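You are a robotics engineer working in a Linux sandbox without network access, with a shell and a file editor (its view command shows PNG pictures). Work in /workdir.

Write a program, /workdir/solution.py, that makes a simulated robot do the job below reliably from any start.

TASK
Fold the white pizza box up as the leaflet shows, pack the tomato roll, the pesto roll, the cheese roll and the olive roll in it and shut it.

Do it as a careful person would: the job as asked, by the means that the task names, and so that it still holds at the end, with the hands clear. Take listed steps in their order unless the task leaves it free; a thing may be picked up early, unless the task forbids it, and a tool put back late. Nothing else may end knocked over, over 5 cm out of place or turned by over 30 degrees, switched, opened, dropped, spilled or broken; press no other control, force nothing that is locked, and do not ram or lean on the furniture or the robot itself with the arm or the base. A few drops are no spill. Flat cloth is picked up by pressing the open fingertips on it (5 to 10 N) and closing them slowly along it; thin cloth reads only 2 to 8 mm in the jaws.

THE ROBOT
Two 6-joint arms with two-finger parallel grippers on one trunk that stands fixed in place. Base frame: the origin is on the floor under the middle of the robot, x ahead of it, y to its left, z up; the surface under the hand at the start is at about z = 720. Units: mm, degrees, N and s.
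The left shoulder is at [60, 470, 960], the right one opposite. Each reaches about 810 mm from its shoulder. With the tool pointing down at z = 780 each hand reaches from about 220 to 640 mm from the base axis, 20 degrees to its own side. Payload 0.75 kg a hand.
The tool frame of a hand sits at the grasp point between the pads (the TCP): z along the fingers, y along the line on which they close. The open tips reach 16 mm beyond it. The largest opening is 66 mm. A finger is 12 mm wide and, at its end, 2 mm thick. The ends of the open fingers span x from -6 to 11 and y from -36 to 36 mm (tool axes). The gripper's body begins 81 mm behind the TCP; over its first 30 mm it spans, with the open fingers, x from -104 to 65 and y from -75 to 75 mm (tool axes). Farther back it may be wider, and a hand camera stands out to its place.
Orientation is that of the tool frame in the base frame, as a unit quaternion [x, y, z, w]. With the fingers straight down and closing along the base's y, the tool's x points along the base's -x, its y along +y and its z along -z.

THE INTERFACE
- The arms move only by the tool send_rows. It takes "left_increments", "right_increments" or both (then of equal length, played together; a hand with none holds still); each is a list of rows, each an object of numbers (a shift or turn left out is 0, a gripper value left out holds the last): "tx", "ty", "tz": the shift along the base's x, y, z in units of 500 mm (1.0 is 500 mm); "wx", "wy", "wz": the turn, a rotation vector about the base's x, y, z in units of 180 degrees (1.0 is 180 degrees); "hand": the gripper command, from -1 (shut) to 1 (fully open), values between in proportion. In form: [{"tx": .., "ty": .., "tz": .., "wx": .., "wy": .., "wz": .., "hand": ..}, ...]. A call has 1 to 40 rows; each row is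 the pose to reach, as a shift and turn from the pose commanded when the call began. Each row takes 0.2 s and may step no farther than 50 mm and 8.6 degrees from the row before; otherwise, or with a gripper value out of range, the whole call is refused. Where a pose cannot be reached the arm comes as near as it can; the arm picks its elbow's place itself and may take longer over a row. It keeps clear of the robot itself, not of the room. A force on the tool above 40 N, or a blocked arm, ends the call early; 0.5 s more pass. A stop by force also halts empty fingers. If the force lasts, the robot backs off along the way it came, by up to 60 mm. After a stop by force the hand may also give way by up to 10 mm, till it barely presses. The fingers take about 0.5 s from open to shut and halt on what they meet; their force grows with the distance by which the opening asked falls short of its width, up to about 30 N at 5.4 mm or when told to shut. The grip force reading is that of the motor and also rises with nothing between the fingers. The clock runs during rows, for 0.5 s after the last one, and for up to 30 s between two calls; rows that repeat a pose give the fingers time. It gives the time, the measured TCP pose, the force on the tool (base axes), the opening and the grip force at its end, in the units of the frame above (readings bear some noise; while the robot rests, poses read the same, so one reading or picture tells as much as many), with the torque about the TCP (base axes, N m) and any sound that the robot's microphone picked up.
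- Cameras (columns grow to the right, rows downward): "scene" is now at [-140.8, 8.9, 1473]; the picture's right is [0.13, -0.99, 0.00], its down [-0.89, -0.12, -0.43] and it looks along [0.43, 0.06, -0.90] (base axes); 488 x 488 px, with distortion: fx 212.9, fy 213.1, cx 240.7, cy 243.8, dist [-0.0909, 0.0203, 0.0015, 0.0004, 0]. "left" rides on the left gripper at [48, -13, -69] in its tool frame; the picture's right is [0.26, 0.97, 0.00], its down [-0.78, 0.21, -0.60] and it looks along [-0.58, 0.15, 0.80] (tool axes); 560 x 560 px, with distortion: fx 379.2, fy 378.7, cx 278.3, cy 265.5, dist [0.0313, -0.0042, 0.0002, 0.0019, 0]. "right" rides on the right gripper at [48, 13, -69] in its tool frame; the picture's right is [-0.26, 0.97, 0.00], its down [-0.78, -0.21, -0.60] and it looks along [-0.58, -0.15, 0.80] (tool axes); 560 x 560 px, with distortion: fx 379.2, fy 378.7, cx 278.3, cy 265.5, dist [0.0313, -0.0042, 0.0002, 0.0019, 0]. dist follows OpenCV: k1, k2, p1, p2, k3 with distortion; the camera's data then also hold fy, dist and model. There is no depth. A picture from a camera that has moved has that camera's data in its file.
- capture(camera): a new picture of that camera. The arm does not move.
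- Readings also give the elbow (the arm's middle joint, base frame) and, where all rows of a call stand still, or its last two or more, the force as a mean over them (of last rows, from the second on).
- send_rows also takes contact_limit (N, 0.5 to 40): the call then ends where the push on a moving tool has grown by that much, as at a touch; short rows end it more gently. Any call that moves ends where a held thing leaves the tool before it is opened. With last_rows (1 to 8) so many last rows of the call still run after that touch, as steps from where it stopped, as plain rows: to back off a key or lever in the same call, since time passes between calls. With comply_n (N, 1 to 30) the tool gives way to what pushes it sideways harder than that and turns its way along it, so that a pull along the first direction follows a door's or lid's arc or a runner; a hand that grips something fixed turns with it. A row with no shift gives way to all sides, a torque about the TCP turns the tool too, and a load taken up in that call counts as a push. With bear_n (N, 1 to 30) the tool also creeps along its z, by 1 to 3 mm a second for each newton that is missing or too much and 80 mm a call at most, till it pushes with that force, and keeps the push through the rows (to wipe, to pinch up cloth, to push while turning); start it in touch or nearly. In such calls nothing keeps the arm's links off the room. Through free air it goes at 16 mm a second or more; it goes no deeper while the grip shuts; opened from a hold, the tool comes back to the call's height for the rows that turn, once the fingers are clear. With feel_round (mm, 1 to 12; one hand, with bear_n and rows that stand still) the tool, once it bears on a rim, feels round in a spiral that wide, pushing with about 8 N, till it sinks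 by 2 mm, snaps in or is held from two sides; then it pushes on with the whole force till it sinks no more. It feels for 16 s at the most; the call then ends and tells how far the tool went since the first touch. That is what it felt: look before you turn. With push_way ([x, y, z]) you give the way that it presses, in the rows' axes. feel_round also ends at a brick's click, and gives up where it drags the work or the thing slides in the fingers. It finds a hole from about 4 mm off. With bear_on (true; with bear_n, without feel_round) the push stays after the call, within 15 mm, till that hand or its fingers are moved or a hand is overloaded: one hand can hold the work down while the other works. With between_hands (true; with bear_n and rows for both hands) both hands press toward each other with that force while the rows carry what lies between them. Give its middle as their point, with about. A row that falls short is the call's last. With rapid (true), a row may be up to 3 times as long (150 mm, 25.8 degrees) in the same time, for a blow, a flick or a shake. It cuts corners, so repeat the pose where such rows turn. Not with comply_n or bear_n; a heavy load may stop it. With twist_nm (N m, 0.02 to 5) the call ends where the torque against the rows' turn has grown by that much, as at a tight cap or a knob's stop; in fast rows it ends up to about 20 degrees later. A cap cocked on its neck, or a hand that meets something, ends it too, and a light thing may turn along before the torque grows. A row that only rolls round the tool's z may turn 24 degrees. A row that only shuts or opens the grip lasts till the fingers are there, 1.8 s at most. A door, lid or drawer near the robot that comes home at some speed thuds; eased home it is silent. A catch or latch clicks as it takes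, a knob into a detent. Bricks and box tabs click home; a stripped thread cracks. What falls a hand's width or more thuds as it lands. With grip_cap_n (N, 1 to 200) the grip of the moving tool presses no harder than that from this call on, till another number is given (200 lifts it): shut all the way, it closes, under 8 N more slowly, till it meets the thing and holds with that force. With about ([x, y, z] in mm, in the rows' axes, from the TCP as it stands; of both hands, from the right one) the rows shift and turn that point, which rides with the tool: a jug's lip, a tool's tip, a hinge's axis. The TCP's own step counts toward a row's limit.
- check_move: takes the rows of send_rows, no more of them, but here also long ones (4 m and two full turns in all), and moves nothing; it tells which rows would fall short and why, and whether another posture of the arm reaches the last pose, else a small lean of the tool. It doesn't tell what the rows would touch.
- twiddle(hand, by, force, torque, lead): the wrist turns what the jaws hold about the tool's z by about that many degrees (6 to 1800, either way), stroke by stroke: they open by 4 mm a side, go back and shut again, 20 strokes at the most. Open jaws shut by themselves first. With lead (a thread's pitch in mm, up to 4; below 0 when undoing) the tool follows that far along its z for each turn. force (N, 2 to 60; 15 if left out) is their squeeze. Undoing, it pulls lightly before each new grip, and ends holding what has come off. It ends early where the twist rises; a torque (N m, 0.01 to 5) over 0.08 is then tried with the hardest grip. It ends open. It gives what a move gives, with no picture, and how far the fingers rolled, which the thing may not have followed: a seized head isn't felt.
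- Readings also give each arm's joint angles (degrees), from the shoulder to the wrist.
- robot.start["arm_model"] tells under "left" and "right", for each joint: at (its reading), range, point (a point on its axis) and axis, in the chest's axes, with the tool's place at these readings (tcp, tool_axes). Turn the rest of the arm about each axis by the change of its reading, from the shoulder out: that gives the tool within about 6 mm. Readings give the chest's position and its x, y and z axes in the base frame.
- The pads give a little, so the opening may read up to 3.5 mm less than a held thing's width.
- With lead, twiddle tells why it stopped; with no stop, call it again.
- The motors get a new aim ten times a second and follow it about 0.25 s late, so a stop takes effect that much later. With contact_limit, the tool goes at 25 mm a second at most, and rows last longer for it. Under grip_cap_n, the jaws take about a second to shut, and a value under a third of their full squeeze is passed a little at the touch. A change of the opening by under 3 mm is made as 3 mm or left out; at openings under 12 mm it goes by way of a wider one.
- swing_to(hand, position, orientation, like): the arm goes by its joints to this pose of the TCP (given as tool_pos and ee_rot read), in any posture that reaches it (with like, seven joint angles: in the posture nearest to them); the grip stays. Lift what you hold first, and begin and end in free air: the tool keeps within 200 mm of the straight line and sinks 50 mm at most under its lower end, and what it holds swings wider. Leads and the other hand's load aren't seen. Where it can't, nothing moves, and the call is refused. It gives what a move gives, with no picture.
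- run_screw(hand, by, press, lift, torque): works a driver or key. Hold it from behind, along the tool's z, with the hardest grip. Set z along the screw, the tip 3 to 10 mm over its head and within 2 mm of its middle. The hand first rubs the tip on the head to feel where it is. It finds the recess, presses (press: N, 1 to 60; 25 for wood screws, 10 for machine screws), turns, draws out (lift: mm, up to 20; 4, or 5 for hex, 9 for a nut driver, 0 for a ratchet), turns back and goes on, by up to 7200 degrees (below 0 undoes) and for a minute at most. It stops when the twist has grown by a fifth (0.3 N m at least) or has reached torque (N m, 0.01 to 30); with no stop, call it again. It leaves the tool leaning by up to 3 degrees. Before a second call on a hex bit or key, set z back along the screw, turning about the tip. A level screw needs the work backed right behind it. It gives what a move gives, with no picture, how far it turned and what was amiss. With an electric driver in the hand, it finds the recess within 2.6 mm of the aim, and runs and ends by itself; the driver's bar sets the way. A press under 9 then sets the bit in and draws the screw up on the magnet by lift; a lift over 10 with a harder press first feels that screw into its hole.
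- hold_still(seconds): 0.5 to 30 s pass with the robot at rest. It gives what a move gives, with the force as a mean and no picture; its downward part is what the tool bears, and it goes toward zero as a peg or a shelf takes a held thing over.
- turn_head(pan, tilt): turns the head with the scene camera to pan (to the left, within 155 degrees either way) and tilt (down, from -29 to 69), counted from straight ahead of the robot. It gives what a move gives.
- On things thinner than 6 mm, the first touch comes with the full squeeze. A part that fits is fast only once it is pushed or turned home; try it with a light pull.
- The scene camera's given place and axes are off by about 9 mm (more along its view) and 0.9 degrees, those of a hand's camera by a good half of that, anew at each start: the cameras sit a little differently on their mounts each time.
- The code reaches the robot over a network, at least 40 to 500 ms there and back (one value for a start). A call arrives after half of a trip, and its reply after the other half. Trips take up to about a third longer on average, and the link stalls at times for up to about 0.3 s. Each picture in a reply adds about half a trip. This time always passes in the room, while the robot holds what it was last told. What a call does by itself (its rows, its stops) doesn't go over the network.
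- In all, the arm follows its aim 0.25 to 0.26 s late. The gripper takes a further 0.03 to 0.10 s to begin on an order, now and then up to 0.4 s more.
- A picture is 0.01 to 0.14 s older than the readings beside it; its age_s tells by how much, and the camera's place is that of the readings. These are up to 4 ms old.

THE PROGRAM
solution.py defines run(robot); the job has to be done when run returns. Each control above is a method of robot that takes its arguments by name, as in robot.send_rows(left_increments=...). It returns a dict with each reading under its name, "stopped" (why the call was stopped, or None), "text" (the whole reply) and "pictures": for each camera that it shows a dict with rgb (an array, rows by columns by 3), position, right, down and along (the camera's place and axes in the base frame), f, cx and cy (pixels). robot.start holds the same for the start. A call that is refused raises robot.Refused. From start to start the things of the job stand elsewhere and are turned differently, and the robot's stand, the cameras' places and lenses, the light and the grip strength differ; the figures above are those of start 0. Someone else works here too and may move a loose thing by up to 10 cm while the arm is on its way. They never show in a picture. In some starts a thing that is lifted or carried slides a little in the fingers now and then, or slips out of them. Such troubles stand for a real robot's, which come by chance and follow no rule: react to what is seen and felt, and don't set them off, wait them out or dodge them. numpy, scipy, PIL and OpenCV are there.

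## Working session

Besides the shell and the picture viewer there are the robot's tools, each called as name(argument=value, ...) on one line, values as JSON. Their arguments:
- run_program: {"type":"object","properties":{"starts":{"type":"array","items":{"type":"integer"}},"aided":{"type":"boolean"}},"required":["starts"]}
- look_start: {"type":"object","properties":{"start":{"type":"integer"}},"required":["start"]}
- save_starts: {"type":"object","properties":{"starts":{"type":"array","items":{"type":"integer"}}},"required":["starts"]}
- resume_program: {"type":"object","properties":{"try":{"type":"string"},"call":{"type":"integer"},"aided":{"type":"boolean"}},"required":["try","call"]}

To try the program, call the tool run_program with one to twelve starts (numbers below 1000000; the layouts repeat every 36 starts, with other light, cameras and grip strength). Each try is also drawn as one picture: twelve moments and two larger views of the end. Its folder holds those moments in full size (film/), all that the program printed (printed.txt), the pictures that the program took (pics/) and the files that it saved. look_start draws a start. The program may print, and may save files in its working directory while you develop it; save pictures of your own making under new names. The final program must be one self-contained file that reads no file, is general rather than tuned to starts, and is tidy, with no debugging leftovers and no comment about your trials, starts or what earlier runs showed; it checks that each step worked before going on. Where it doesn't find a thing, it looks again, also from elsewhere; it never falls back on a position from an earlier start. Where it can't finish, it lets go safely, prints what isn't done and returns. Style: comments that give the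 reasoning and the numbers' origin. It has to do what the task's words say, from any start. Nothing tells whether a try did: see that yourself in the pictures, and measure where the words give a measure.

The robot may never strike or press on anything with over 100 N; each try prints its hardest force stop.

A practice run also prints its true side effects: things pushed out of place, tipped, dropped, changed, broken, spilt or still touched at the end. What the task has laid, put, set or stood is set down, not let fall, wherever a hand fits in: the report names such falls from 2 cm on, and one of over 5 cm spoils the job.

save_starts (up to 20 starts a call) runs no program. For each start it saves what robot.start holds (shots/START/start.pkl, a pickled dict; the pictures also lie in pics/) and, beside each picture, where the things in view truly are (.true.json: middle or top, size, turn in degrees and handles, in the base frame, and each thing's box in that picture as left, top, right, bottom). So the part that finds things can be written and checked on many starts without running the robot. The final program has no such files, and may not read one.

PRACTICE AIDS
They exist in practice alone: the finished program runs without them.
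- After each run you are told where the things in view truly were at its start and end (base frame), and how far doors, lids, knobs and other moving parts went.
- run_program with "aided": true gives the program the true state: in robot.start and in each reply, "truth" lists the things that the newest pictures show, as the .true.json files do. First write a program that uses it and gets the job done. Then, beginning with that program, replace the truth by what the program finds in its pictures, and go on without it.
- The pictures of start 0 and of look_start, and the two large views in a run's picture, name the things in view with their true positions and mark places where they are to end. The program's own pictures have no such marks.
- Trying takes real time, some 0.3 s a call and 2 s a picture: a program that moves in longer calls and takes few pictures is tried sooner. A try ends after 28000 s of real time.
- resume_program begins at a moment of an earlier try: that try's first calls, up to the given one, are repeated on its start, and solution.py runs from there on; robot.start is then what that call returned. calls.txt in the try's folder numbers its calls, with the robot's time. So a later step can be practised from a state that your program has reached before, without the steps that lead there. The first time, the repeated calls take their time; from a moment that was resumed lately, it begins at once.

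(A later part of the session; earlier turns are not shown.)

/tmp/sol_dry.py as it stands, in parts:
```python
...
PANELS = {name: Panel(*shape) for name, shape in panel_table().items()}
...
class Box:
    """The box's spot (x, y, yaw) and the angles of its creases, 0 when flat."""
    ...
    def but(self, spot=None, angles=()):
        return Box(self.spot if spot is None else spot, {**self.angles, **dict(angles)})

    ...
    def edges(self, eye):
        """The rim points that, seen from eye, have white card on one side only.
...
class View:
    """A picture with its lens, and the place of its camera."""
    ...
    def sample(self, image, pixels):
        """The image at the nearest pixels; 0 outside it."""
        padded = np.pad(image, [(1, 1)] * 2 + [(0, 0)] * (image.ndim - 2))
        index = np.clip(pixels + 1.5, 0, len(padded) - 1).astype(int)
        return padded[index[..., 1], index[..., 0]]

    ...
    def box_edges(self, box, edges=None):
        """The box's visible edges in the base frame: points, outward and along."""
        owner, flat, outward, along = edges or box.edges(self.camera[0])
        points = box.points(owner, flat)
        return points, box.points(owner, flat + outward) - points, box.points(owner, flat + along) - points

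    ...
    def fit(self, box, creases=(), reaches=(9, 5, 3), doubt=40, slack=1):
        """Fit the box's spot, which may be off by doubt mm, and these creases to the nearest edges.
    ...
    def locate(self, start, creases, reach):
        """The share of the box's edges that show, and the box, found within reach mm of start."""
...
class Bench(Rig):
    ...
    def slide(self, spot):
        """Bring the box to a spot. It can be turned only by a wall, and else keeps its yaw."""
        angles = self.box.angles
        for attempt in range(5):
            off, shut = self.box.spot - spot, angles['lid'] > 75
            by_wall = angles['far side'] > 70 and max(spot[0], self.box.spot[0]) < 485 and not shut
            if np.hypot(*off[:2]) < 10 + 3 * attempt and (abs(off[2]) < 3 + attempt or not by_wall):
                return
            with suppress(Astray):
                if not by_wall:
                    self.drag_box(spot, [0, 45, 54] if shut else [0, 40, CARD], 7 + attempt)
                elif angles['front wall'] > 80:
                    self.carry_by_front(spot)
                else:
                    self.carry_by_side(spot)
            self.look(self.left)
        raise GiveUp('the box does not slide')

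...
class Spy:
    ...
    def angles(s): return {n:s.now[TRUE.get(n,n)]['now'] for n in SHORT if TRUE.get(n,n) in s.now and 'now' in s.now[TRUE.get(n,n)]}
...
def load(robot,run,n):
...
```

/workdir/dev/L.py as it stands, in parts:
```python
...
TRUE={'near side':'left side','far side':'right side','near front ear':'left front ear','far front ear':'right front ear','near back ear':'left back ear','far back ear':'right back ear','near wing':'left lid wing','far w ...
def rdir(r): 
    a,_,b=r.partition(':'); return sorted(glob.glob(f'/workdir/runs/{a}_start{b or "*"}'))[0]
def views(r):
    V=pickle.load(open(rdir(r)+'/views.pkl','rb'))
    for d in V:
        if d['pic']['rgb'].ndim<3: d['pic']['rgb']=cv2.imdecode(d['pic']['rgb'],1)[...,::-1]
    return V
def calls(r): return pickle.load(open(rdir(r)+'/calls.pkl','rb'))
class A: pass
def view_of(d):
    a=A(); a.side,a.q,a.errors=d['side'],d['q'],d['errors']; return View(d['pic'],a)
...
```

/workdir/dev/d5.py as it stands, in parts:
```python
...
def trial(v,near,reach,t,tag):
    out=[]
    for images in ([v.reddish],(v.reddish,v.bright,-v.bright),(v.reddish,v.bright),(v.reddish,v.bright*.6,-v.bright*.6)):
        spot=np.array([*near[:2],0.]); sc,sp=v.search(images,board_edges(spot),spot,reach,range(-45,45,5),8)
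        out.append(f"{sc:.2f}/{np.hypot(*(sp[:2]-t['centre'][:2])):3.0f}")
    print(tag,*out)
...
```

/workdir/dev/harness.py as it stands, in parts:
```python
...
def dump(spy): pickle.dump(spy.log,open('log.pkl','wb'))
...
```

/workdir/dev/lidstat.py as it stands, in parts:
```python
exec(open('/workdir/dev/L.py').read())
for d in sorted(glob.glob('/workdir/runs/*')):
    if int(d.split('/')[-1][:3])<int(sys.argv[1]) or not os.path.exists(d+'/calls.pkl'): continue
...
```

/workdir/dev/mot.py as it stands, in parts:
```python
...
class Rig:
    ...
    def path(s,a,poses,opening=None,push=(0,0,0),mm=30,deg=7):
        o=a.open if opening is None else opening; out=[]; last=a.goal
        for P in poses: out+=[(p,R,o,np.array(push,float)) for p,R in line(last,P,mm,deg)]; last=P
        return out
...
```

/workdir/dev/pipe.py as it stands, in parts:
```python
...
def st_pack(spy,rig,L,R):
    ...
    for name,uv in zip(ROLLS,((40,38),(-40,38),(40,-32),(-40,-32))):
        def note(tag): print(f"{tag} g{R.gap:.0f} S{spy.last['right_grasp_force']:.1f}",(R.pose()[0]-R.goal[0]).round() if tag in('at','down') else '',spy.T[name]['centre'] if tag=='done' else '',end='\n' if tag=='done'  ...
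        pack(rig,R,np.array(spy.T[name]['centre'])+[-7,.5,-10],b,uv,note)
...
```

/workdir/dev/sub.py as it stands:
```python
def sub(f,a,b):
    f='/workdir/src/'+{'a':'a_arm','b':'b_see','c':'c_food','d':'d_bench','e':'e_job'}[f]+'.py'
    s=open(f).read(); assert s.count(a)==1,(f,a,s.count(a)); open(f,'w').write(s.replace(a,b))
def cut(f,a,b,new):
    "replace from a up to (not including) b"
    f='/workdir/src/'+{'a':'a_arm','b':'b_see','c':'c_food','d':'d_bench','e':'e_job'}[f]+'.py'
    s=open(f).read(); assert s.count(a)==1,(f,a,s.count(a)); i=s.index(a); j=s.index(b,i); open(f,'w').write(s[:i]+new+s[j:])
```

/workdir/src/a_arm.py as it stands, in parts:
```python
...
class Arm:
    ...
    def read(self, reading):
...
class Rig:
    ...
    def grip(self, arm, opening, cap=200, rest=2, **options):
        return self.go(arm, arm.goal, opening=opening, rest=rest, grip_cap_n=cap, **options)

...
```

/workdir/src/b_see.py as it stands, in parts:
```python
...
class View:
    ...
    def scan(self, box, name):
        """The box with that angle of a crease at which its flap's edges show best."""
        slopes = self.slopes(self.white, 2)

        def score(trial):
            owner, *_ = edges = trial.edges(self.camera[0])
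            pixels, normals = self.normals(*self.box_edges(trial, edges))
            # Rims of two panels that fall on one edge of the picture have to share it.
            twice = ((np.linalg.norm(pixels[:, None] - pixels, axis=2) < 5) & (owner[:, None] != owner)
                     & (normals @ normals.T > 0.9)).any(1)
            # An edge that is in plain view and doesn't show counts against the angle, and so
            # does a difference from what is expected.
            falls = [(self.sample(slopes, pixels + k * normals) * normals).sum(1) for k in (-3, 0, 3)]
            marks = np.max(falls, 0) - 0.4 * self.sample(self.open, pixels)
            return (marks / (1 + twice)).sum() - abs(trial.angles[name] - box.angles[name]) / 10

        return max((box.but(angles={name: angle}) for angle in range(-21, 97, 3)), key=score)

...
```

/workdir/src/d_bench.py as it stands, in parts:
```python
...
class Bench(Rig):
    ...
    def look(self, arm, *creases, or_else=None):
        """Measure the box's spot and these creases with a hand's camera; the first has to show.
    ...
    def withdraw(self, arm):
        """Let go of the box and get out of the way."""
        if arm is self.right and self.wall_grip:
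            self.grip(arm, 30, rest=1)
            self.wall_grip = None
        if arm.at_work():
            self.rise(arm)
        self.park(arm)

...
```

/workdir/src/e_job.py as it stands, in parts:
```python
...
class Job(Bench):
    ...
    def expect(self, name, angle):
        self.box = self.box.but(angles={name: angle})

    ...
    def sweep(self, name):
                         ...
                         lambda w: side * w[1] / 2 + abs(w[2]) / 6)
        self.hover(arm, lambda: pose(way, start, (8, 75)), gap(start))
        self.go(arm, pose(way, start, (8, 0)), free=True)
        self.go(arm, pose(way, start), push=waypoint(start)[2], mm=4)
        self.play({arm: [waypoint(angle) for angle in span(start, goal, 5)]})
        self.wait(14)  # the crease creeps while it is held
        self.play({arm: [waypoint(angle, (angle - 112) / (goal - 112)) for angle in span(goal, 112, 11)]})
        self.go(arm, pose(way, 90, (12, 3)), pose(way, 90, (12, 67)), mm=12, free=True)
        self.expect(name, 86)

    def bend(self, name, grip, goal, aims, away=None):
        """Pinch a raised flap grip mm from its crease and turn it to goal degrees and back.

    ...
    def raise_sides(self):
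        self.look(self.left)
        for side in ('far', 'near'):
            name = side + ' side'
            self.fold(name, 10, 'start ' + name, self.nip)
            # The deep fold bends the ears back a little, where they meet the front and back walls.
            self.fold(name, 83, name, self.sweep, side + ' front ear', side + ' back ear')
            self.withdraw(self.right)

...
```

View /workdir/v/a.png

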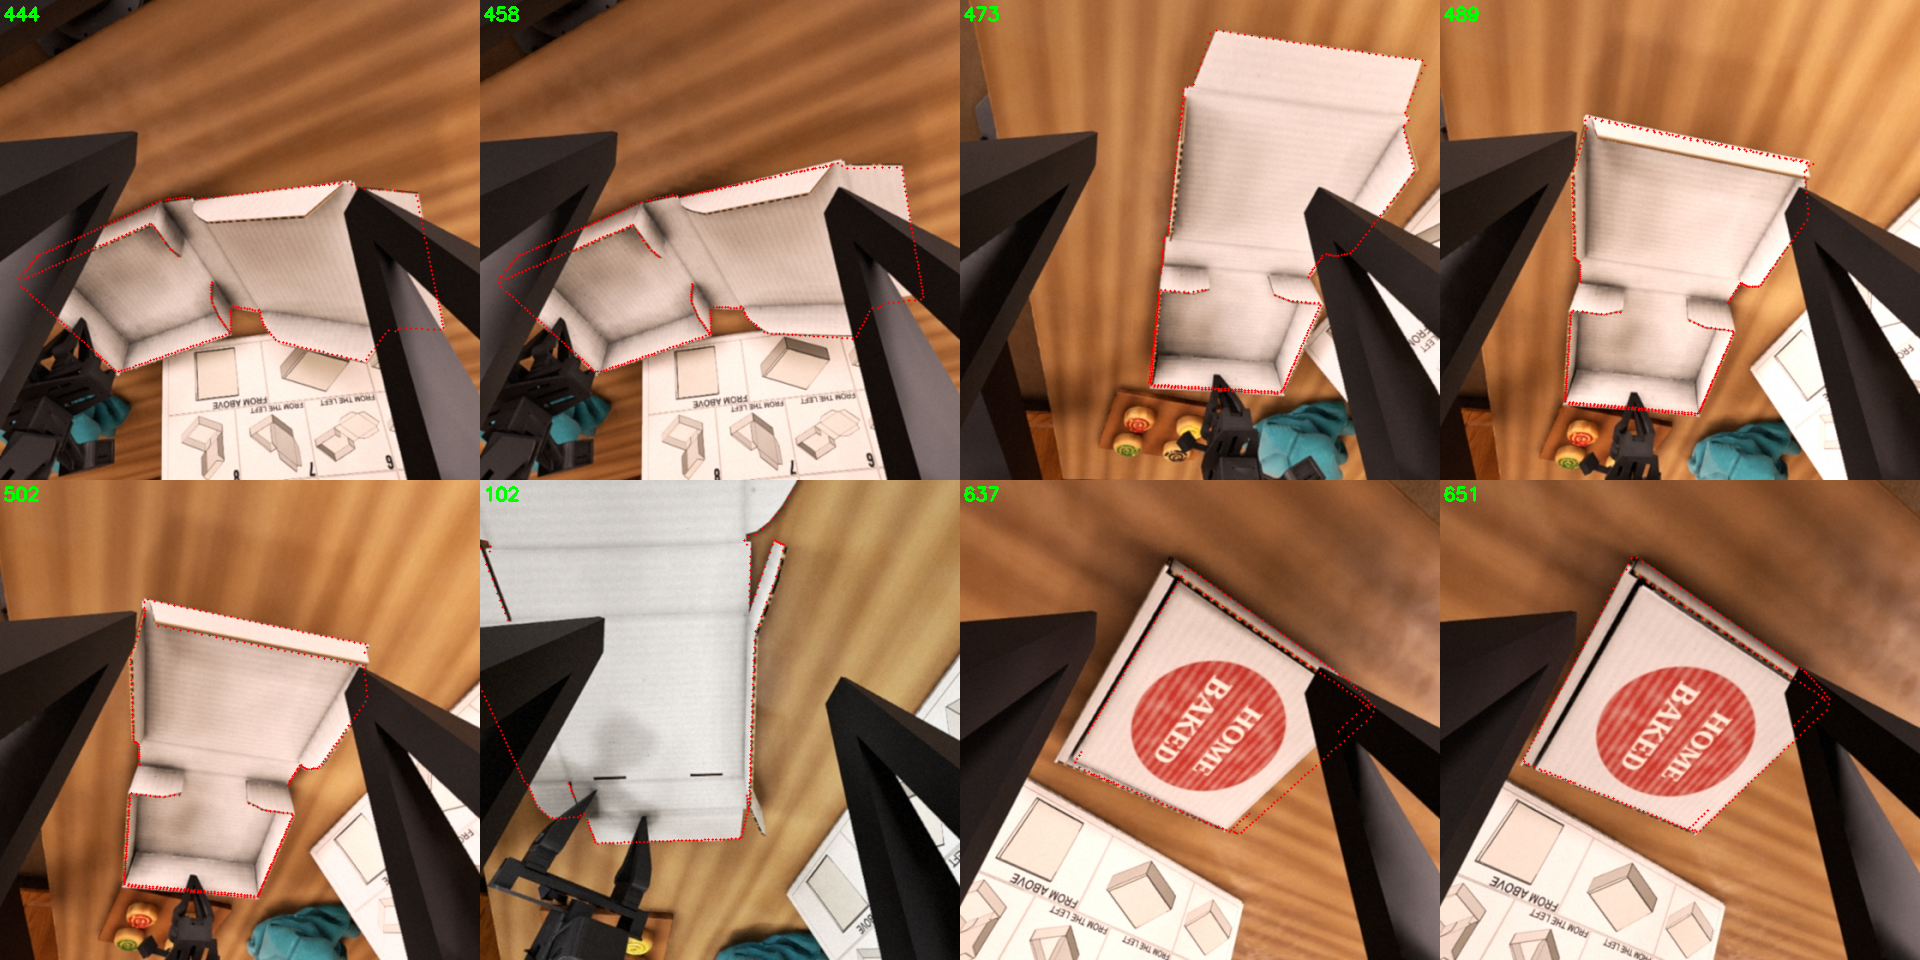

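```bash
cd /workdir; ls dev; ls runs/*/views.pkl | tr '\n' ' '; df -h /workdir | tail -1
```

```text
L.py
a1.py
a10.py
a11.py
a12.py
a13.py
a2.py
a3.py
a4.py
a5.py
a6.py
a7.py
a8.py
a9.py
b1.py
b2.py
b3.py
bset.py
c1.py
c2.py
caltest.py
cam.py
crop.py
d1.py
d2.py
d3.py
d4.py
d5.py
d6.py
dry.py
dry2.py
dryall
e10.py
e11.py
e12.py
e13.py
e14.py
e15.py
e16.py
e17.py
e18.py
e19.py
e2.py
e20.py
e21.py
e22.py
e23.py
e3.py
e4.py
e5.py
e6.py
e7.py
e8.py
e9.py
fit0.py
fit1.py
fold.py
harness.py
keep
kin.py
lay.py
leval.py
lib.py
lidstat.py
lset.py
lshow.py
mk
mk.sh
mont.py
mot.py
new.py
nipx.py
nipy.py
obs.pkl
old_solution.py
pipe.py
replay.py
rig.py
sub.py
tr.py
tr2.py
tr3.py
tr4.py
tr5.py
tr6.py
tw
v1.py
vis.py
x1.py
x2.py
x3.py
xr.py
xs.py
runs/061_start0/views.pkl runs/061_start26/views.pkl runs/062_start111/views.pkl runs/062_start26/views.pkl runs/063_start111/views.pkl runs/063_start127/views.pkl runs/063_start26/views.pkl runs/064_start111/views.pkl runs/064_start26/views.pkl runs/065_start127/views.pkl runs/066_start127/views.pkl runs/067_start127/views.pkl runs/068_start111/views.pkl runs/069_start111/views.pkl runs/070_start111/views.pkl runs/071_start111/views.pkl runs/072_start111/views.pkl runs/073_start111/views.pkl runs/074_start111/views.pkl runs/075_start111/views.pkl runs/076_start111/views.pkl runs/079_start127/views.pkl runs/080_start127/views.pkl runs/081_start127/views.pkl runs/082_start127/views.pkl runs/083_start26/views.pkl runs/083_start45/views.pkl runs/085_start45/views.pkl runs/086_start45/views.pkl runs/087_start45/views.pkl runs/088_start45/views.pkl runs/089_start45/views.pkl runs/090_start45/views.pkl runs/091_start45/views.pkl runs/092_start45/views.pkl runs/093_start45/views.pkl runs/094_start45/views.pkl runs/095_start45/views.pkl runs/096_start45/views.pkl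 runs/097_start45/views.pkl runs/098_start45/views.pkl runs/100_start45/views.pkl runs/101_start45/views.pkl runs/102_start45/views.pkl runs/103_start72/views.pkl runs/103_start73/views.pkl runs/103_start77/views.pkl runs/103_start78/views.pkl runs/103_start79/views.pkl runs/103_start80/views.pkl runs/103_start82/views.pkl runs/103_start86/views.pkl /dev/vda        252G  3.7G   78G   5% /
```

```bash
cd /workdir; cat dev/lset.py dev/leval.py dev/lshow.py; ls -la /tmp/*.pkl /workdir/*.pkl 2>/dev/null
```

```text
exec(open('/workdir/dev/L.py').read())
import re
SHORT={n:''.join(w[0] for w in n.split()).upper() for n in PANELS if n!='floor'}; SHORT.update({'far wing':'FWG','near wing':'NWG'})
LONG={v:k for k,v in SHORT.items()}
S=[]
for r in sys.argv[1:]:
    V=views(r); C=calls(r); txt=open(rdir(r)+'/printed.txt').read()
    looks=[(int(m[1]),m[2],[LONG[x] for x in re.findall(r'([A-Z]+)-?\d+/',m[3])]) for m in re.finditer(r'(\d+)look(\w) \[[^\]]*\]([^;]*);',txt)]
    for d in V:
        if d['why'][-1] not in('look','hover'): continue
        nx=[l for l in looks if l[0]>=d['n']]
        cre=nx[0][2] if nx and d['why'][-1]=='look' else []
        ang={}
        for n in SHORT:
            c=[(abs(k[0]-d['n'])+.5*(k[0]<d['n']),k[5][TRUE.get(n,n)][0]) for k in C if abs(k[0]-d['n'])<=3 and TRUE.get(n,n) in k[5] and k[5][TRUE.get(n,n)][0] is not None]
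            if c: ang[n]=min(c)[1]
        b=d['truth'].get('')
        if b: S.append(dict(d,run=r,creases=cre,tang=ang,tspot=np.array([*b['centre'][:2],b['yaw']]),kind=d['why'][-1],final=bool(nx) and nx[0][0]==d['n']))
print(len(S)); pickle.dump(S,open('/tmp/lset.pkl','wb'))
exec(open('/workdir/dev/L.py').read())
if len(sys.argv)>1: exec(open(sys.argv[1]).read())
from multiprocessing import Pool
cv2.setNumThreads(1)
SHORT={n:''.join(w[0] for w in n.split()).upper() for n in PANELS if n!='floor'}; SHORT.update({'far wing':'FWG','near wing':'NWG'})
S=pickle.load(open('/tmp/lset.pkl','rb'))
def one(d):
    v=view_of(d); ang=dict(d['angles'])
    for n,a in d['tang'].items():   # undo earlier mis-measurements
        if n not in d['creases'][:1] and abs(ang[n]-a)>12 and 'wing' in n: ang[n]=a
    if ang['front wall']>80:
        ang.update({k:v for k,v in LOCKED.items()})
        if ang['far wing']>20 and 10<ang['lid flap']<25: ang['lid flap']=0
        if d['creases'] and 'wing' in d['creases'][0] and len(d['creases'])==1:
            d['creases']=d['creases']+['back wall','lid flap']
            if 50<ang[d['creases'][0]]<70: ang[d['creases'][0]]=88
    box=Box(d['spot'],ang)
    if d['kind']=='hover':
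        b,_,(f,s)=v.fit(box,(),(14,7,4),4); sh=f.sum()/max(1,s.sum()); ok=f.sum()>max(15,.4*s.sum()) ; 
        return ok,sh,b.spot-d['tspot'],{},s.sum()
    for reach in (20,130):
        sh,b=v.locate(box,tuple(d['creases']),reach)
        if sh>.6: break
    return sh>.6,sh,b.spot-d['tspot'],{n:(round(b.angles[n]),d['tang'].get(n)) for n in d['creases']},0
with Pool(2) as p: R=p.map(one,S)
for run in dict.fromkeys(d['run'] for d in S):
  for side in ('left','right'):
    for kind in ('look','hover'):
        I=[i for i,d in enumerate(S) if d['run']==run and d['side']==side and d['kind']==kind]
        if not I: continue
        E=np.array([R[i][2] for i in I if R[i][0]]).reshape(-1,3); m=np.median(E,0) if len(E) else 0
        print(run,side,kind,len(I),'rejected',[(S[i]['n'],round(float(R[i][1]),2)) for i in I if not R[i][0] and (kind=='look' or R[i][4]>20)],'med',m,'rms',np.sqrt(((E-m)**2).mean(0)) if len(E) else '')
        o=[f"{S[i]['n']}:{(R[i][2]-m).round().astype(int)}" for i in I if R[i][0] and np.hypot(*(R[i][2]-m)[:2])>6]
        o+=[f"{S[i]['n']}:{SHORT[n]}{a}/{t:.0f}" for i in I if R[i][0] for n,(a,t) in R[i][3].items() if t is not None and abs(a-t)>5]
        if o: print('    ',*o)
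exec(open('/workdir/dev/L.py').read())
S=pickle.load(open('/tmp/lset.pkl','rb')); ims=[]
for a in sys.argv[1:]:
    r,ns=a.split('=')
    for n in map(int,ns.split(',')):
        d=[d for d in S if d['run']==r and d['n']==n][0]; v=view_of(d); box=Box(d['spot'],d['angles'])
        if d['kind']=='look': box=v.locate(box,tuple(d['creases']),20)[1]
        b,(p,px,nn),c=v.fit(box,tuple(d['creases'])) if d['kind']=='look' else v.fit(box,(),(14,7,4),4)
        print(r,n,d['kind'],d['creases'],b.spot-d['tspot'],c.sum(1),{k:(round(b.angles[k]),round(t)) for k,t in d['tang'].items() if abs(b.angles[k]-t)>3})
        ims.append(draw(v,b,480,f'{r} {n}',px))
grid(ims)
-rw-r--r-- 1 agent agent 42538609 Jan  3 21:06 /tmp/rolls.pkl
```

```bash
cd /workdir; cat > dev/lset.py <<'EOF'
exec(open('/workdir/dev/L.py').read())
import re
SHORT={n:''.join(w[0] for w in n.split()).upper() for n in PANELS if n!='floor'}; SHORT.update({'far wing':'FWG','near wing':'NWG'})
LONG={v:k for k,v in SHORT.items()}
S=[]; WORK={'nip','sweep','bend','roll_front','lift_lid','close_lid'}
for r in sys.argv[1:]:
    V=views(r); C=calls(r); txt=open(rdir(r)+'/printed.txt').read(); work=np.array([c[0] for c in C if WORK&set(c[3])])
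    looks={int(m[1]):[LONG[x] for x in re.findall(r'([A-Z]+)-?\d+/',m[3])] for m in re.finditer(r'(\d+)look(\w) \[[^\]]*\]([^;]*);',txt)}
    for d in V:
        if d['n'] not in looks: continue
        lo=work[work<d['n']].max(initial=0)-1; hi=work[work>d['n']].min(initial=9999)+1; ang={}
        for n in SHORT:
            c=[(abs(k[0]-d['n']),k[5][TRUE.get(n,n)][0]) for k in C if lo<=k[0]<=hi and TRUE.get(n,n) in k[5] and k[5][TRUE.get(n,n)][0] is not None]
            if c: ang[n]=min(c)[1]
        b=d['truth'].get('')
        if b: S.append(dict(d,run=r,creases=looks[d['n']],tang=ang,tspot=np.array([*b['centre'][:2],b['yaw']])))
print(len(S)); pickle.dump(S,open('/tmp/lset.pkl','wb'))
EOF
cat > dev/leval.py <<'EOF'
exec(open('/workdir/dev/L.py').read())
if len(sys.argv)>1: exec(open(sys.argv[1]).read())
from multiprocessing import Pool
cv2.setNumThreads(1)
SHORT={n:''.join(w[0] for w in n.split()).upper() for n in PANELS if n!='floor'}; SHORT.update({'far wing':'FWG','near wing':'NWG'})
S=[d for d in pickle.load(open('/tmp/lset.pkl','rb')) if d['creases']]
def one(d):
    v=view_of(d); sh,b=v.locate(Box(d['spot'],d['angles']),tuple(d['creases']),20)
    return sh,{n:(round(b.angles[n]),d['tang'].get(n)) for n in d['creases']}
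with Pool(2) as p: R=p.map(one,S)
print(len(S),'rejected',[(d['run'],d['n'],round(float(r[0]),2)) for d,r in zip(S,R) if r[0]<=.6])
print(*[f"{d['run']}/{d['n']}:{SHORT[n]}{a}/{t:.0f}" for d,r in zip(S,R) if r[0]>.6 for n,(a,t) in r[1].items() if t is not None and abs(a-t)>5])
EOF
python3 dev/lset.py 103:72 103:73 103:77 103:78 103:79 103:80 103:82 103:86 082:127 083:26 083:45 064:111 064:26 065:127; export OMP_NUM_THREADS=1 OPENBLAS_NUM_THREADS=1; time python3 dev/leval.py
```

```text
321
134 rejected [('103:72', 667, 0.0), ('103:77', 580, 0.0), ('103:82', 626, 0.0), ('103:86', 570, 0.0), ('082:127', 788, 0.0)]
103:72/126:FFE0/-15 103:72/594:LF35/22 103:72/625:LF54/22 103:78/102:FFE9/-18 103:79/129:FFE9/-21 103:79/185:NFE5/-1 103:82/112:FFE7/-12 103:82/444:NWG57/88 103:82/458:NWG61/90 103:82/489:LF60/76
real	1m2.737s
user	1m57.729s
sys	0m0.379s
```

```bash
cd /workdir; cat > /tmp/v.py <<'EOF'
BL,PEN,PRI,OFF=eval(os.environ['P'])
def scan(self, box, name, show=False):
        slopes = self.slopes(self.white, BL)
        def score(trial):
            owner, *_ = edges = trial.edges(self.camera[0])
            pixels, normals = self.normals(*self.box_edges(trial, edges))
            twice = ((np.linalg.norm(pixels[:, None] - pixels, axis=2) < 5) & (owner[:, None] != owner)
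                     & (normals @ normals.T > 0.9)).any(1)
            falls = [(self.sample(slopes, pixels + k * normals) * normals).sum(1) for k in OFF]
            marks = np.max(falls, 0) - PEN * self.sample(self.open, pixels)
            return (marks / (1 + twice)).sum() - abs(trial.angles[name] - box.angles[name]) / PRI
        if show: s=np.array([score(box.but(angles={name: angle})) for angle in range(-21, 97, 3)]); print(name,*(s-s.max()).round().astype(int))
        return max((box.but(angles={name: angle}) for angle in range(-21, 97, 3)), key=score)
View.scan=scan
EOF
export OMP_NUM_THREADS=1 OPENBLAS_NUM_THREADS=1
for P in "2,.4,10,(-3,0,3)" "1,.4,10,(-3,-1.5,0,1.5,3)" "1,.25,10,(-3,-1.5,0,1.5,3)"; do export P; echo $P; python3 - <<'EOF'
exec(open('/workdir/dev/L.py').read()); exec(open('/tmp/v.py').read())
for d in pickle.load(open('/tmp/lset.pkl','rb')):
    if (d['run'],d['n']) in (('103:82',444),('103:82',458),('103:82',489),('103:78',102),('103:82',112)):
        v=view_of(d); b=v.fit(Box(d['spot'],d['angles']))[0]; v.scan(b,d['creases'][0 if d['n']>200 else 1],True)
EOF
done
```

```text
2,.4,10,(-3,0,3)
far front ear -3 -2 -2 -3 -2 -4 -1 -3 0 -2 -2 -2 -3 -3 -1 -3 -4 -5 -5 -6 -7 -7 -7 -8 -9 -11 -12 -13 -13 -13 -13 -14 -14 -14 -14 -14 -15 -15 -16 -17
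far front ear -3 -1 0 0 0 -5 -5 -7 -5 -2 -2 -2 -4 -3 -3 -3 -3 -5 -5 -6 -6 -7 -7 -8 -11 -12 -12 -12 -13 -13 -13 -13 -13 -13 -13 -13 -13 -15 -15 -16
near wing -55 -55 -55 -54 -54 -54 -54 -53 -53 -52 -52 -51 -51 -50 -50 -49 -48 -48 -47 -46 -45 -43 -41 -38 -26 -15 -15 -13 0 -11 -18 -19 -19 -19 -19 -22 -31 -7 -8 -9
near wing -31 -31 -31 -31 -31 -30 -30 -30 -30 -29 -28 -27 -27 -26 -25 -25 -24 -22 -20 -18 -16 -11 -2 0 -1 -3 -7 -13 -15 -19 -20 -24 -20 -14 -12 -11 -12 -14 -16 -17
lid flap -65 -65 -65 -65 -64 -64 -64 -64 -64 -63 -63 -63 -63 -62 -61 -61 -61 -60 -60 -59 -59 -59 -57 -57 -56 -49 -22 -22 -17 0 -27 -29 -38 -2 -1 0 -15 -26 -26 -28
1,.4,10,(-3,-1.5,0,1.5,3)
far front ear -2 -1 -1 -2 -2 -4 -2 -5 -2 0 0 -1 -1 -1 0 -2 -3 -4 -4 -5 -5 -6 -6 -7 -8 -10 -11 -11 -12 -12 -12 -12 -13 -13 -14 -13 -14 -14 -15 -15
far front ear -1 0 0 0 0 -3 -6 -10 -10 -7 -5 -5 -7 -5 -4 -5 -5 -6 -8 -8 -9 -9 -10 -10 -13 -13 -14 -14 -15 -15 -15 -15 -16 -16 -16 -16 -16 -17 -17 -18
near wing -51 -51 -50 -50 -50 -50 -49 -49 -48 -48 -47 -47 -46 -46 -46 -45 -44 -44 -43 -42 -42 -40 -39 -37 -33 -12 -11 -9 0 -14 -15 -16 -16 -16 -15 -15 -13 -2 -1 -2
near wing -30 -29 -29 -29 -29 -28 -28 -28 -28 -27 -26 -25 -25 -25 -24 -23 -23 -21 -19 -17 -16 -13 -5 -1 0 -3 -10 -15 -17 -22 -22 -22 -17 -12 -12 -14 -17 -19 -20 -20
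lid flap -65 -65 -65 -64 -64 -64 -64 -63 -63 -63 -63 -62 -62 -61 -61 -60 -60 -60 -59 -59 -58 -58 -57 -57 -56 -54 -25 -22 -17 -17 -29 -29 -30 0 0 0 -27 -27 -27 -28
1,.25,10,(-3,-1.5,0,1.5,3)
far front ear -1 -1 -1 -2 -1 -3 -1 -3 -1 -1 -1 -1 -2 -2 0 -2 -3 -3 -4 -4 -5 -5 -5 -6 -6 -8 -8 -9 -10 -10 -10 -10 -11 -11 -12 -11 -12 -12 -13 -13
far front ear -1 0 0 -1 0 -3 -6 -9 -10 -9 -7 -7 -9 -7 -5 -6 -6 -7 -8 -9 -9 -10 -10 -11 -12 -12 -13 -13 -14 -14 -15 -14 -15 -15 -15 -15 -15 -16 -16 -17
near wing -53 -53 -52 -52 -52 -51 -51 -51 -50 -50 -50 -49 -49 -48 -48 -47 -47 -46 -45 -45 -44 -43 -42 -40 -37 -16 -16 -13 0 -13 -15 -15 -15 -15 -14 -14 -12 -1 0 -1
near wing -27 -27 -27 -26 -26 -26 -26 -25 -25 -24 -24 -23 -23 -22 -22 -21 -21 -19 -18 -16 -15 -12 -5 0 0 -3 -11 -14 -15 -18 -17 -17 -12 -7 -7 -9 -12 -14 -15 -15
lid flap -67 -67 -67 -67 -66 -66 -66 -66 -65 -65 -65 -65 -64 -64 -63 -63 -63 -62 -62 -62 -61 -61 -60 -60 -59 -58 -30 -27 -21 -17 -28 -29 -30 0 0 0 -27 -27 -27 -28
```

```bash
cd /workdir; sed -i 's/axis=2) < 5)/axis=2) < 9)/' /tmp/v.py
export OMP_NUM_THREADS=1 OPENBLAS_NUM_THREADS=1
for P in "1,.3,10,(-3,-1.5,0,1.5,3)" "1.2,.3,5,(-3,-1.5,0,1.5,3)" "1,.4,6,(-3,-1.5,0,1.5,3)"; do export P; echo $P; python3 dev/leval.py /tmp/v.py; done
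```

```text
1,.3,10,(-3,-1.5,0,1.5,3)
134 rejected [('103:72', 667, 0.0), ('103:77', 580, 0.0), ('103:82', 626, 0.0), ('103:86', 570, 0.0), ('082:127', 788, 0.0)]
103:72/126:FFE0/-15 103:72/594:LF35/22 103:72/625:LF55/22
1.2,.3,5,(-3,-1.5,0,1.5,3)
134 rejected [('103:72', 667, 0.0), ('103:77', 580, 0.0), ('103:78', 248, 0.0), ('103:82', 626, 0.0), ('103:86', 570, 0.0), ('082:127', 788, 0.0)]
103:72/126:FFE0/-15 103:72/594:LF35/22 103:72/625:LF54/22 103:78/102:FFE-12/-18 103:82/112:FFE-6/-12
1,.4,6,(-3,-1.5,0,1.5,3)
134 rejected [('103:72', 667, 0.0), ('103:77', 580, 0.0), ('103:82', 626, 0.56), ('103:86', 570, 0.0), ('082:127', 788, 0.0)]
103:72/126:FFE0/-15 103:72/594:LF35/22 103:72/625:LF55/22 103:78/102:FFE-6/-18 103:79/129:FFE9/-21 103:82/112:FFE-6/-12
```

```bash
cd /workdir; cat > /tmp/e1.py <<'EOF'
exec(open('/workdir/dev/sub.py').read())
sub('b',"slopes = self.slopes(self.white, 2)","slopes = self.slopes(self.white, 1)")
sub('b',"axis=2) < 5) & (owner","axis=2) < 9) & (owner")
sub('b',"for k in (-3, 0, 3)]","for k in np.linspace(-3, 3, 5)]")
sub('b',"np.max(falls, 0) - 0.4 *","np.max(falls, 0) - 0.3 *")
sub('e','''        self.expect(name, 86)
''','''        self.expect(name, 86)
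        for end in ('front', 'back'):  # they have met the front and back walls, and bent back a little
            self.expect(name.replace('side', end + ' ear'), -10)
''')
sub('e','''            # The deep fold bends the ears back a little, where they meet the front and back walls.
''','')
sub('d','''        if arm is self.right and self.wall_grip:
            self.grip(arm, 30, rest=1)
            self.wall_grip = None
''','''        if arm is self.right:
            self.wall_grip = None
        if arm.opening == 0:
            self.grip(arm, 30, rest=1)
''')
EOF
python3 /tmp/e1.py; cat dev/dry2.py | head -60
```

```text
"""Kinematic dry run of the new program: vision is replaced by the expected outcome."""
import sys,pickle,os,json,glob
sys.path.insert(0,'/workdir/dev')
from dry import Mock
s=sys.argv[1]; st=pickle.load(open(f'/workdir/shots/{s}/start.pkl','rb'))
T={t['name']:t for f in glob.glob(f'/workdir/shots/{s}/pics/*.true.json') for t in json.load(open(f))['things']}
os.makedirs('/tmp/dry',exist_ok=True); os.chdir('/tmp/dry')
exec(compile(open(os.environ.get('SOL','/workdir/solution.py')).read(),'solution','exec'))
RESUME=LAST=None; VERBOSE=False
ROLLPOS=[np.array(T[k+' roll']['centre'],float) for k in ROLLS]; PACKED=[]
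def cal(self,arm):
    if arm is self.left: b=T['white pizza box']; self.box=Box(np.add([*b['centre'][:2],b['yaw']],eval(os.environ.get('OFF','0'))))
    n=0
    for p in islice(self.viewpoints(arm,place(self.box.spot,[0,-20,0])),7): self.move_to(arm,p); n+=1
    if n<7: print('DRY WARN few views',arm.side,n)
Bench.calibrate=cal
Bench.find_table_edge=lambda self:setattr(self,'edge',int(os.environ.get('EDGE') or {0:290,5:298,14:298,20:298,26:302,29:286,33:286,19:342,21:338,34:342}.get(int(s),242)))
def look(self,arm,*creases,or_else=None):
    if or_else is SHUT: self.box=self.box.but(angles=or_else)
    self.move_to(arm,next(self.viewpoints(arm,self.box.crease(creases[0] if creases else 'floor')[0])))
    if creases and self.box.angles[creases[0]]<1: self.expect(creases[0],15)
Bench.look=look
Bench.shoot=lambda self,arm:None
Bench.hover=lambda self,arm,pose_of,opening:self.move_to(arm,pose_of(),opening)
def lab(self): self.move_to(self.right,next(self.viewpoints(self.right,place(self.board,[0,0,12]))))
Bench.look_at_board=lab
def find_rolls(view,middle,reach): return [('tomato',middle)] if reach==60 else []
Job.packed_rolls=lambda self:(self.look(self.right),list(PACKED))[1]
def nxt(self): self.look_at_board(); return [place(self.board,[45*(-1)**k,45*(-1)**(k//2),12]) for k in range(len(PACKED),4)]
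Job.loose_rolls=nxt
_mr=Job.move_roll
def mr(self,source,slot,others): Arm.gap=property(lambda a:47,lambda a,v:0); _mr(self,source,slot,others); del Arm.gap; PACKED.append(place(self.box.spot,[*slot,3])); return True
Job.move_roll=mr
_sf=Job.seat_front
def sf(self,*a): _sf(self,*a); self.clicks=2
Job.seat_front=sf
m=Mock(st); run(m); print('DRY OK',m.n,'calls',round(m.t),'s')
```

```bash
cd /workdir; export OMP_NUM_THREADS=1 OPENBLAS_NUM_THREADS=1; cat > dev/jumps.py <<'EOF'
exec(open('/workdir/dev/L.py').read())
for d in sorted(glob.glob('/workdir/runs/*')):
    if int(d.split('/')[-1][:3])<int(sys.argv[1]) or not os.path.exists(d+'/calls.pkl'): continue
    C=pickle.load(open(d+'/calls.pkl','rb')); last={}; busy=0
    for c in C:
        if len(c)<6: break
        if {'drag','carry_by_side','carry_by_front','nip','sweep','bend','roll_front','close_lid','lift_lid','seat_front'}&set(c[3]) and not {'hover','land'}&set(c[3]) or c[4].get('right_grasp_force',0)>2 and 'move_roll' in c[3]: busy=c[0]
        for k,t in c[5].items():
            if (k=='' or 'roll' in k or 'board' in k) and t[1]:
                if k in last and last[k][0]>=busy and np.hypot(*np.subtract(t[1],last[k][1])[:2])>12: print(d[14:],last[k][0],c[0],repr(k),last[k][1],t[1],[x for x in c[3] if x not in('send','play','g')],np.round(c[4].get('right_tool_pos',0)))
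                last[k]=c[0],t[1]
EOF
python3 dev/jumps.py 0 | cut -c1-220 | head -50; cat src/*.py dev/rig.py > /tmp/sol_dry.py; SOL=/tmp/sol_dry.py python3 dev/dry2.py 0 | tail -8 | cut -c1-300
```

```text
061_start0 44 45 'tomato roll' [543.0, -3.0, 742.0] [462.0, -284.0, 742.0] ['drive', 'make_room', 'slide_board', 'go'] [ 400. -294.  749.]
061_start0 44 45 'pesto roll' [472.0, 52.0, 742.0] [391.0, -229.0, 742.0] ['drive', 'make_room', 'slide_board', 'go'] [ 400. -294.  749.]
061_start0 44 45 'cheese roll' [484.0, -79.0, 742.0] [402.0, -360.0, 742.0] ['drive', 'make_room', 'slide_board', 'go'] [ 400. -294.  749.]
061_start0 44 45 'olive roll' [413.0, -23.0, 742.0] [332.0, -304.0, 742.0] ['drive', 'make_room', 'slide_board', 'go'] [ 400. -294.  749.]
061_start0 44 45 'serving board' [478.0, -13.0, 726.0] [397.0, -294.0, 726.0] ['drive', 'make_room', 'slide_board', 'go'] [ 400. -294.  749.]
061_start0 58 59 '' [465.0, 350.0, 721.0] [404.0, 272.0, 721.0] ['slide', 'drag_box', 'go'] [ 341. -471. 1024.]
062_start111 46 47 '' [356.0, 199.0, 721.0] [373.0, 255.0, 721.0] ['slide', 'drag_box', 'go'] [ 345. -467. 1023.]
062_start127 45 46 'tomato roll' [553.0, -86.0, 742.0] [490.0, -281.0, 742.0] ['drive', 'make_room', 'slide_board', 'go'] [ 430. -273.  751.]
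062_start127 45 46 'pesto roll' [535.0, 2.0, 742.0] [451.0, -200.0, 742.0] ['drive', 'make_room', 'slide_board', 'go'] [ 430. -273.  751.]
062_start127 45 46 'cheese roll' [459.0, -105.0, 742.0] [403.0, -323.0, 742.0] ['drive', 'make_room', 'slide_board', 'go'] [ 430. -273.  751.]
062_start127 45 46 'olive roll' [441.0, -17.0, 742.0] [365.0, -241.0, 742.0] ['drive', 'make_room', 'slide_board', 'go'] [ 430. -273.  751.]
062_start127 45 46 'serving board' [497.0, -51.0, 726.0] [427.0, -262.0, 726.0] ['drive', 'make_room', 'slide_board', 'go'] [ 430. -273.  751.]
062_start127 70 71 '' [538.0, 346.0, 721.0] [432.0, 273.0, 721.0] ['slide', 'drag_box', 'go'] [ 340. -467. 1024.]
062_start127 81 82 '' [430.0, 272.0, 721.0] [419.0, 266.0, 722.0] ['slide', 'drag_box', 'go'] [ 340. -467. 1024.]
062_start127 158 159 '' [404.0, 260.0, 721.0] [497.0, 224.0, 721.0] ['slide', 'drag_box', 'go'] [ 336. -469. 1019.]
062_start26 43 44 'tomato roll' [505.0, -56.0, 742.0] [438.0, -332.0, 742.0] ['drive', 'make_room', 'slide_board', 'go'] [ 402. -281.  751.]
062_start26 43 44 'pesto roll' [532.0, 29.0, 742.0] [465.0, -246.0, 742.0] ['drive', 'make_room', 'slide_board', 'go'] [ 402. -281.  751.]
062_start26 43 44 'cheese roll' [413.0, -27.0, 742.0] [347.0, -304.0, 742.0] ['drive', 'make_room', 'slide_board', 'go'] [ 402. -281.  751.]
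062_start26 43 44 'olive roll' [441.0, 59.0, 742.0] [373.0, -218.0, 742.0] ['drive', 'make_room', 'slide_board', 'go'] [ 402. -281.  751.]
062_start26 43 44 'serving board' [473.0, 1.0, 726.0] [406.0, -275.0, 726.0] ['drive', 'make_room', 'slide_board', 'go'] [ 402. -281.  751.]
062_start26 79 80 '' [510.0, 374.0, 721.0] [439.0, 287.0, 721.0] ['slide', 'drag_box', 'go'] [ 337. -474. 1018.]
062_start26 90 91 '' [437.0, 286.0, 721.0] [426.0, 275.0, 721.0] ['slide', 'drag_box', 'go'] [ 337. -474. 1018.]
064_start111 63 64 '' [379.0, 199.0, 721.0] [397.0, 256.0, 721.0] ['to_far', 'slide', 'turn_blank'] [447.  81. 747.]
078_start127 689 690 'pesto roll' [447.0, -211.0, 797.0] [436.0, -128.0, 730.0] ['pack', 'move_roll', 'go'] [418. -63. 811.]
080_start127 771 772 '' [436.0, 9.0, 721.0] [368.0, -47.0, 721.0] ['look', 'move_to', 'travel'] [ 338. -469. 1024.]
080_start127 771 772 'tomato roll' [477.0, 46.0, 733.0] [398.0, 2.0, 733.0] ['look', 'move_to', 'travel'] [ 338. -469. 1024.]
080_start127 771 772 'pesto roll' [396.0, 53.0, 733.0] [318.0, -16.0, 733.0] ['look', 'move_to', 'travel'] [ 338. -469. 1024.]
080_start127 771 772 'cheese roll' [476.0, -28.0, 733.0] [419.0, -68.0, 733.0] ['look', 'move_to', 'travel'] [ 338. -469. 1024.]
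080_start127 771 772 'olive roll' [398.0, -18.0, 733.0] [341.0, -84.0, 733.0] ['look', 'move_to', 'travel'] [ 338. -469. 1024.]
080_start127 773 774 '' [368.0, -47.0, 721.0] [396.0, -25.0, 721.0] ['look', 'move_to', 'travel'] [ 338. -469. 1024.]
080_start127 773 774 'tomato roll' [398.0, 2.0, 733.0] [437.0, 16.0, 733.0] ['look', 'move_to', 'travel'] [ 338. -469. 1024.]
080_start127 773 774 'pesto roll' [318.0, -16.0, 733.0] [354.0, 16.0, 733.0] ['look', 'move_to', 'travel'] [ 338. -469. 1024.]
080_start127 773 774 'cheese roll' [419.0, -68.0, 733.0] [440.0, -58.0, 733.0] ['look', 'move_to', 'travel'] [ 338. -469. 1024.]
080_start127 773 774 'olive roll' [341.0, -84.0, 733.0] [360.0, -55.0, 733.0] ['look', 'move_to', 'travel'] [ 338. -469. 1024.]
083_start26 38 39 'olive roll' [441.0, 59.0, 742.0] [467.0, 20.0, 742.0] ['drive', 'make_room', 'slide_board', 'go'] [473.   3. 786.]
084_start45 44 45 'cheese roll' [409.0, -121.0, 742.0] [379.0, -113.0, 742.0] ['slide_board', 'drag_board', 'go'] [ 385. -165.  779.]
084_start45 464 465 '' [424.0, 77.0, 721.0] [424.0, 58.0, 722.0] ['lock_front', 'park', 'move_to', 'travel'] [ 350. -465. 1022.]
084_start45 479 480 '' [424.0, 58.0, 722.0] [423.0, 80.0, 722.0] ['take_front', 'pinch', 'grip', 'go'] [440. -60. 773.]
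103_start72 44 45 'tomato roll' [533.0, 0.0, 742.0] [514.0, 5.0, 742.0] ['slide_board', 'drag_board', 'go'] [486. -22. 782.]
103_start72 668 669 '' [433.0, -71.0, 721.0] [478.0, -77.0, 721.0] ['land', 'hover', 'move_to', 'travel'] [ 338. -472. 1021.]
103_start72 668 669 'tomato roll' [475.0, -23.0, 733.0] [523.0, -30.0, 733.0] ['land', 'hover', 'move_to', 'travel'] [ 338. -472. 1021.]
103_start72 668 669 'pesto roll' [392.0, -24.0, 733.0] [440.0, -27.0, 733.0] ['land', 'hover', 'move_to', 'travel'] [ 338. -472. 1021.]
103_start72 668 669 'cheese roll' [480.0, -93.0, 733.0] [524.0, -100.0, 733.0] ['land', 'hover', 'move_to', 'travel'] [ 338. -472. 1021.]
103_start72 668 669 'olive roll' [396.0, -99.0, 733.0] [440.0, -103.0, 733.0] ['land', 'hover', 'move_to', 'travel'] [ 338. -472. 1021.]
 move_roll(F1) move_roll(F1) move_roll(F1) move_roll(F1)
== pack ck388 t812 
 close_lid(F1)
== shut ck428 t892 
 drag_box(F1) drag_board(F1)
== put_board_back ck450 t941 
END 
DRY OK 452 calls 945 s
```

```bash
cd /workdir; cp -r src dev/keep/src_104; dev/mk -
```

```text
(no output)
```

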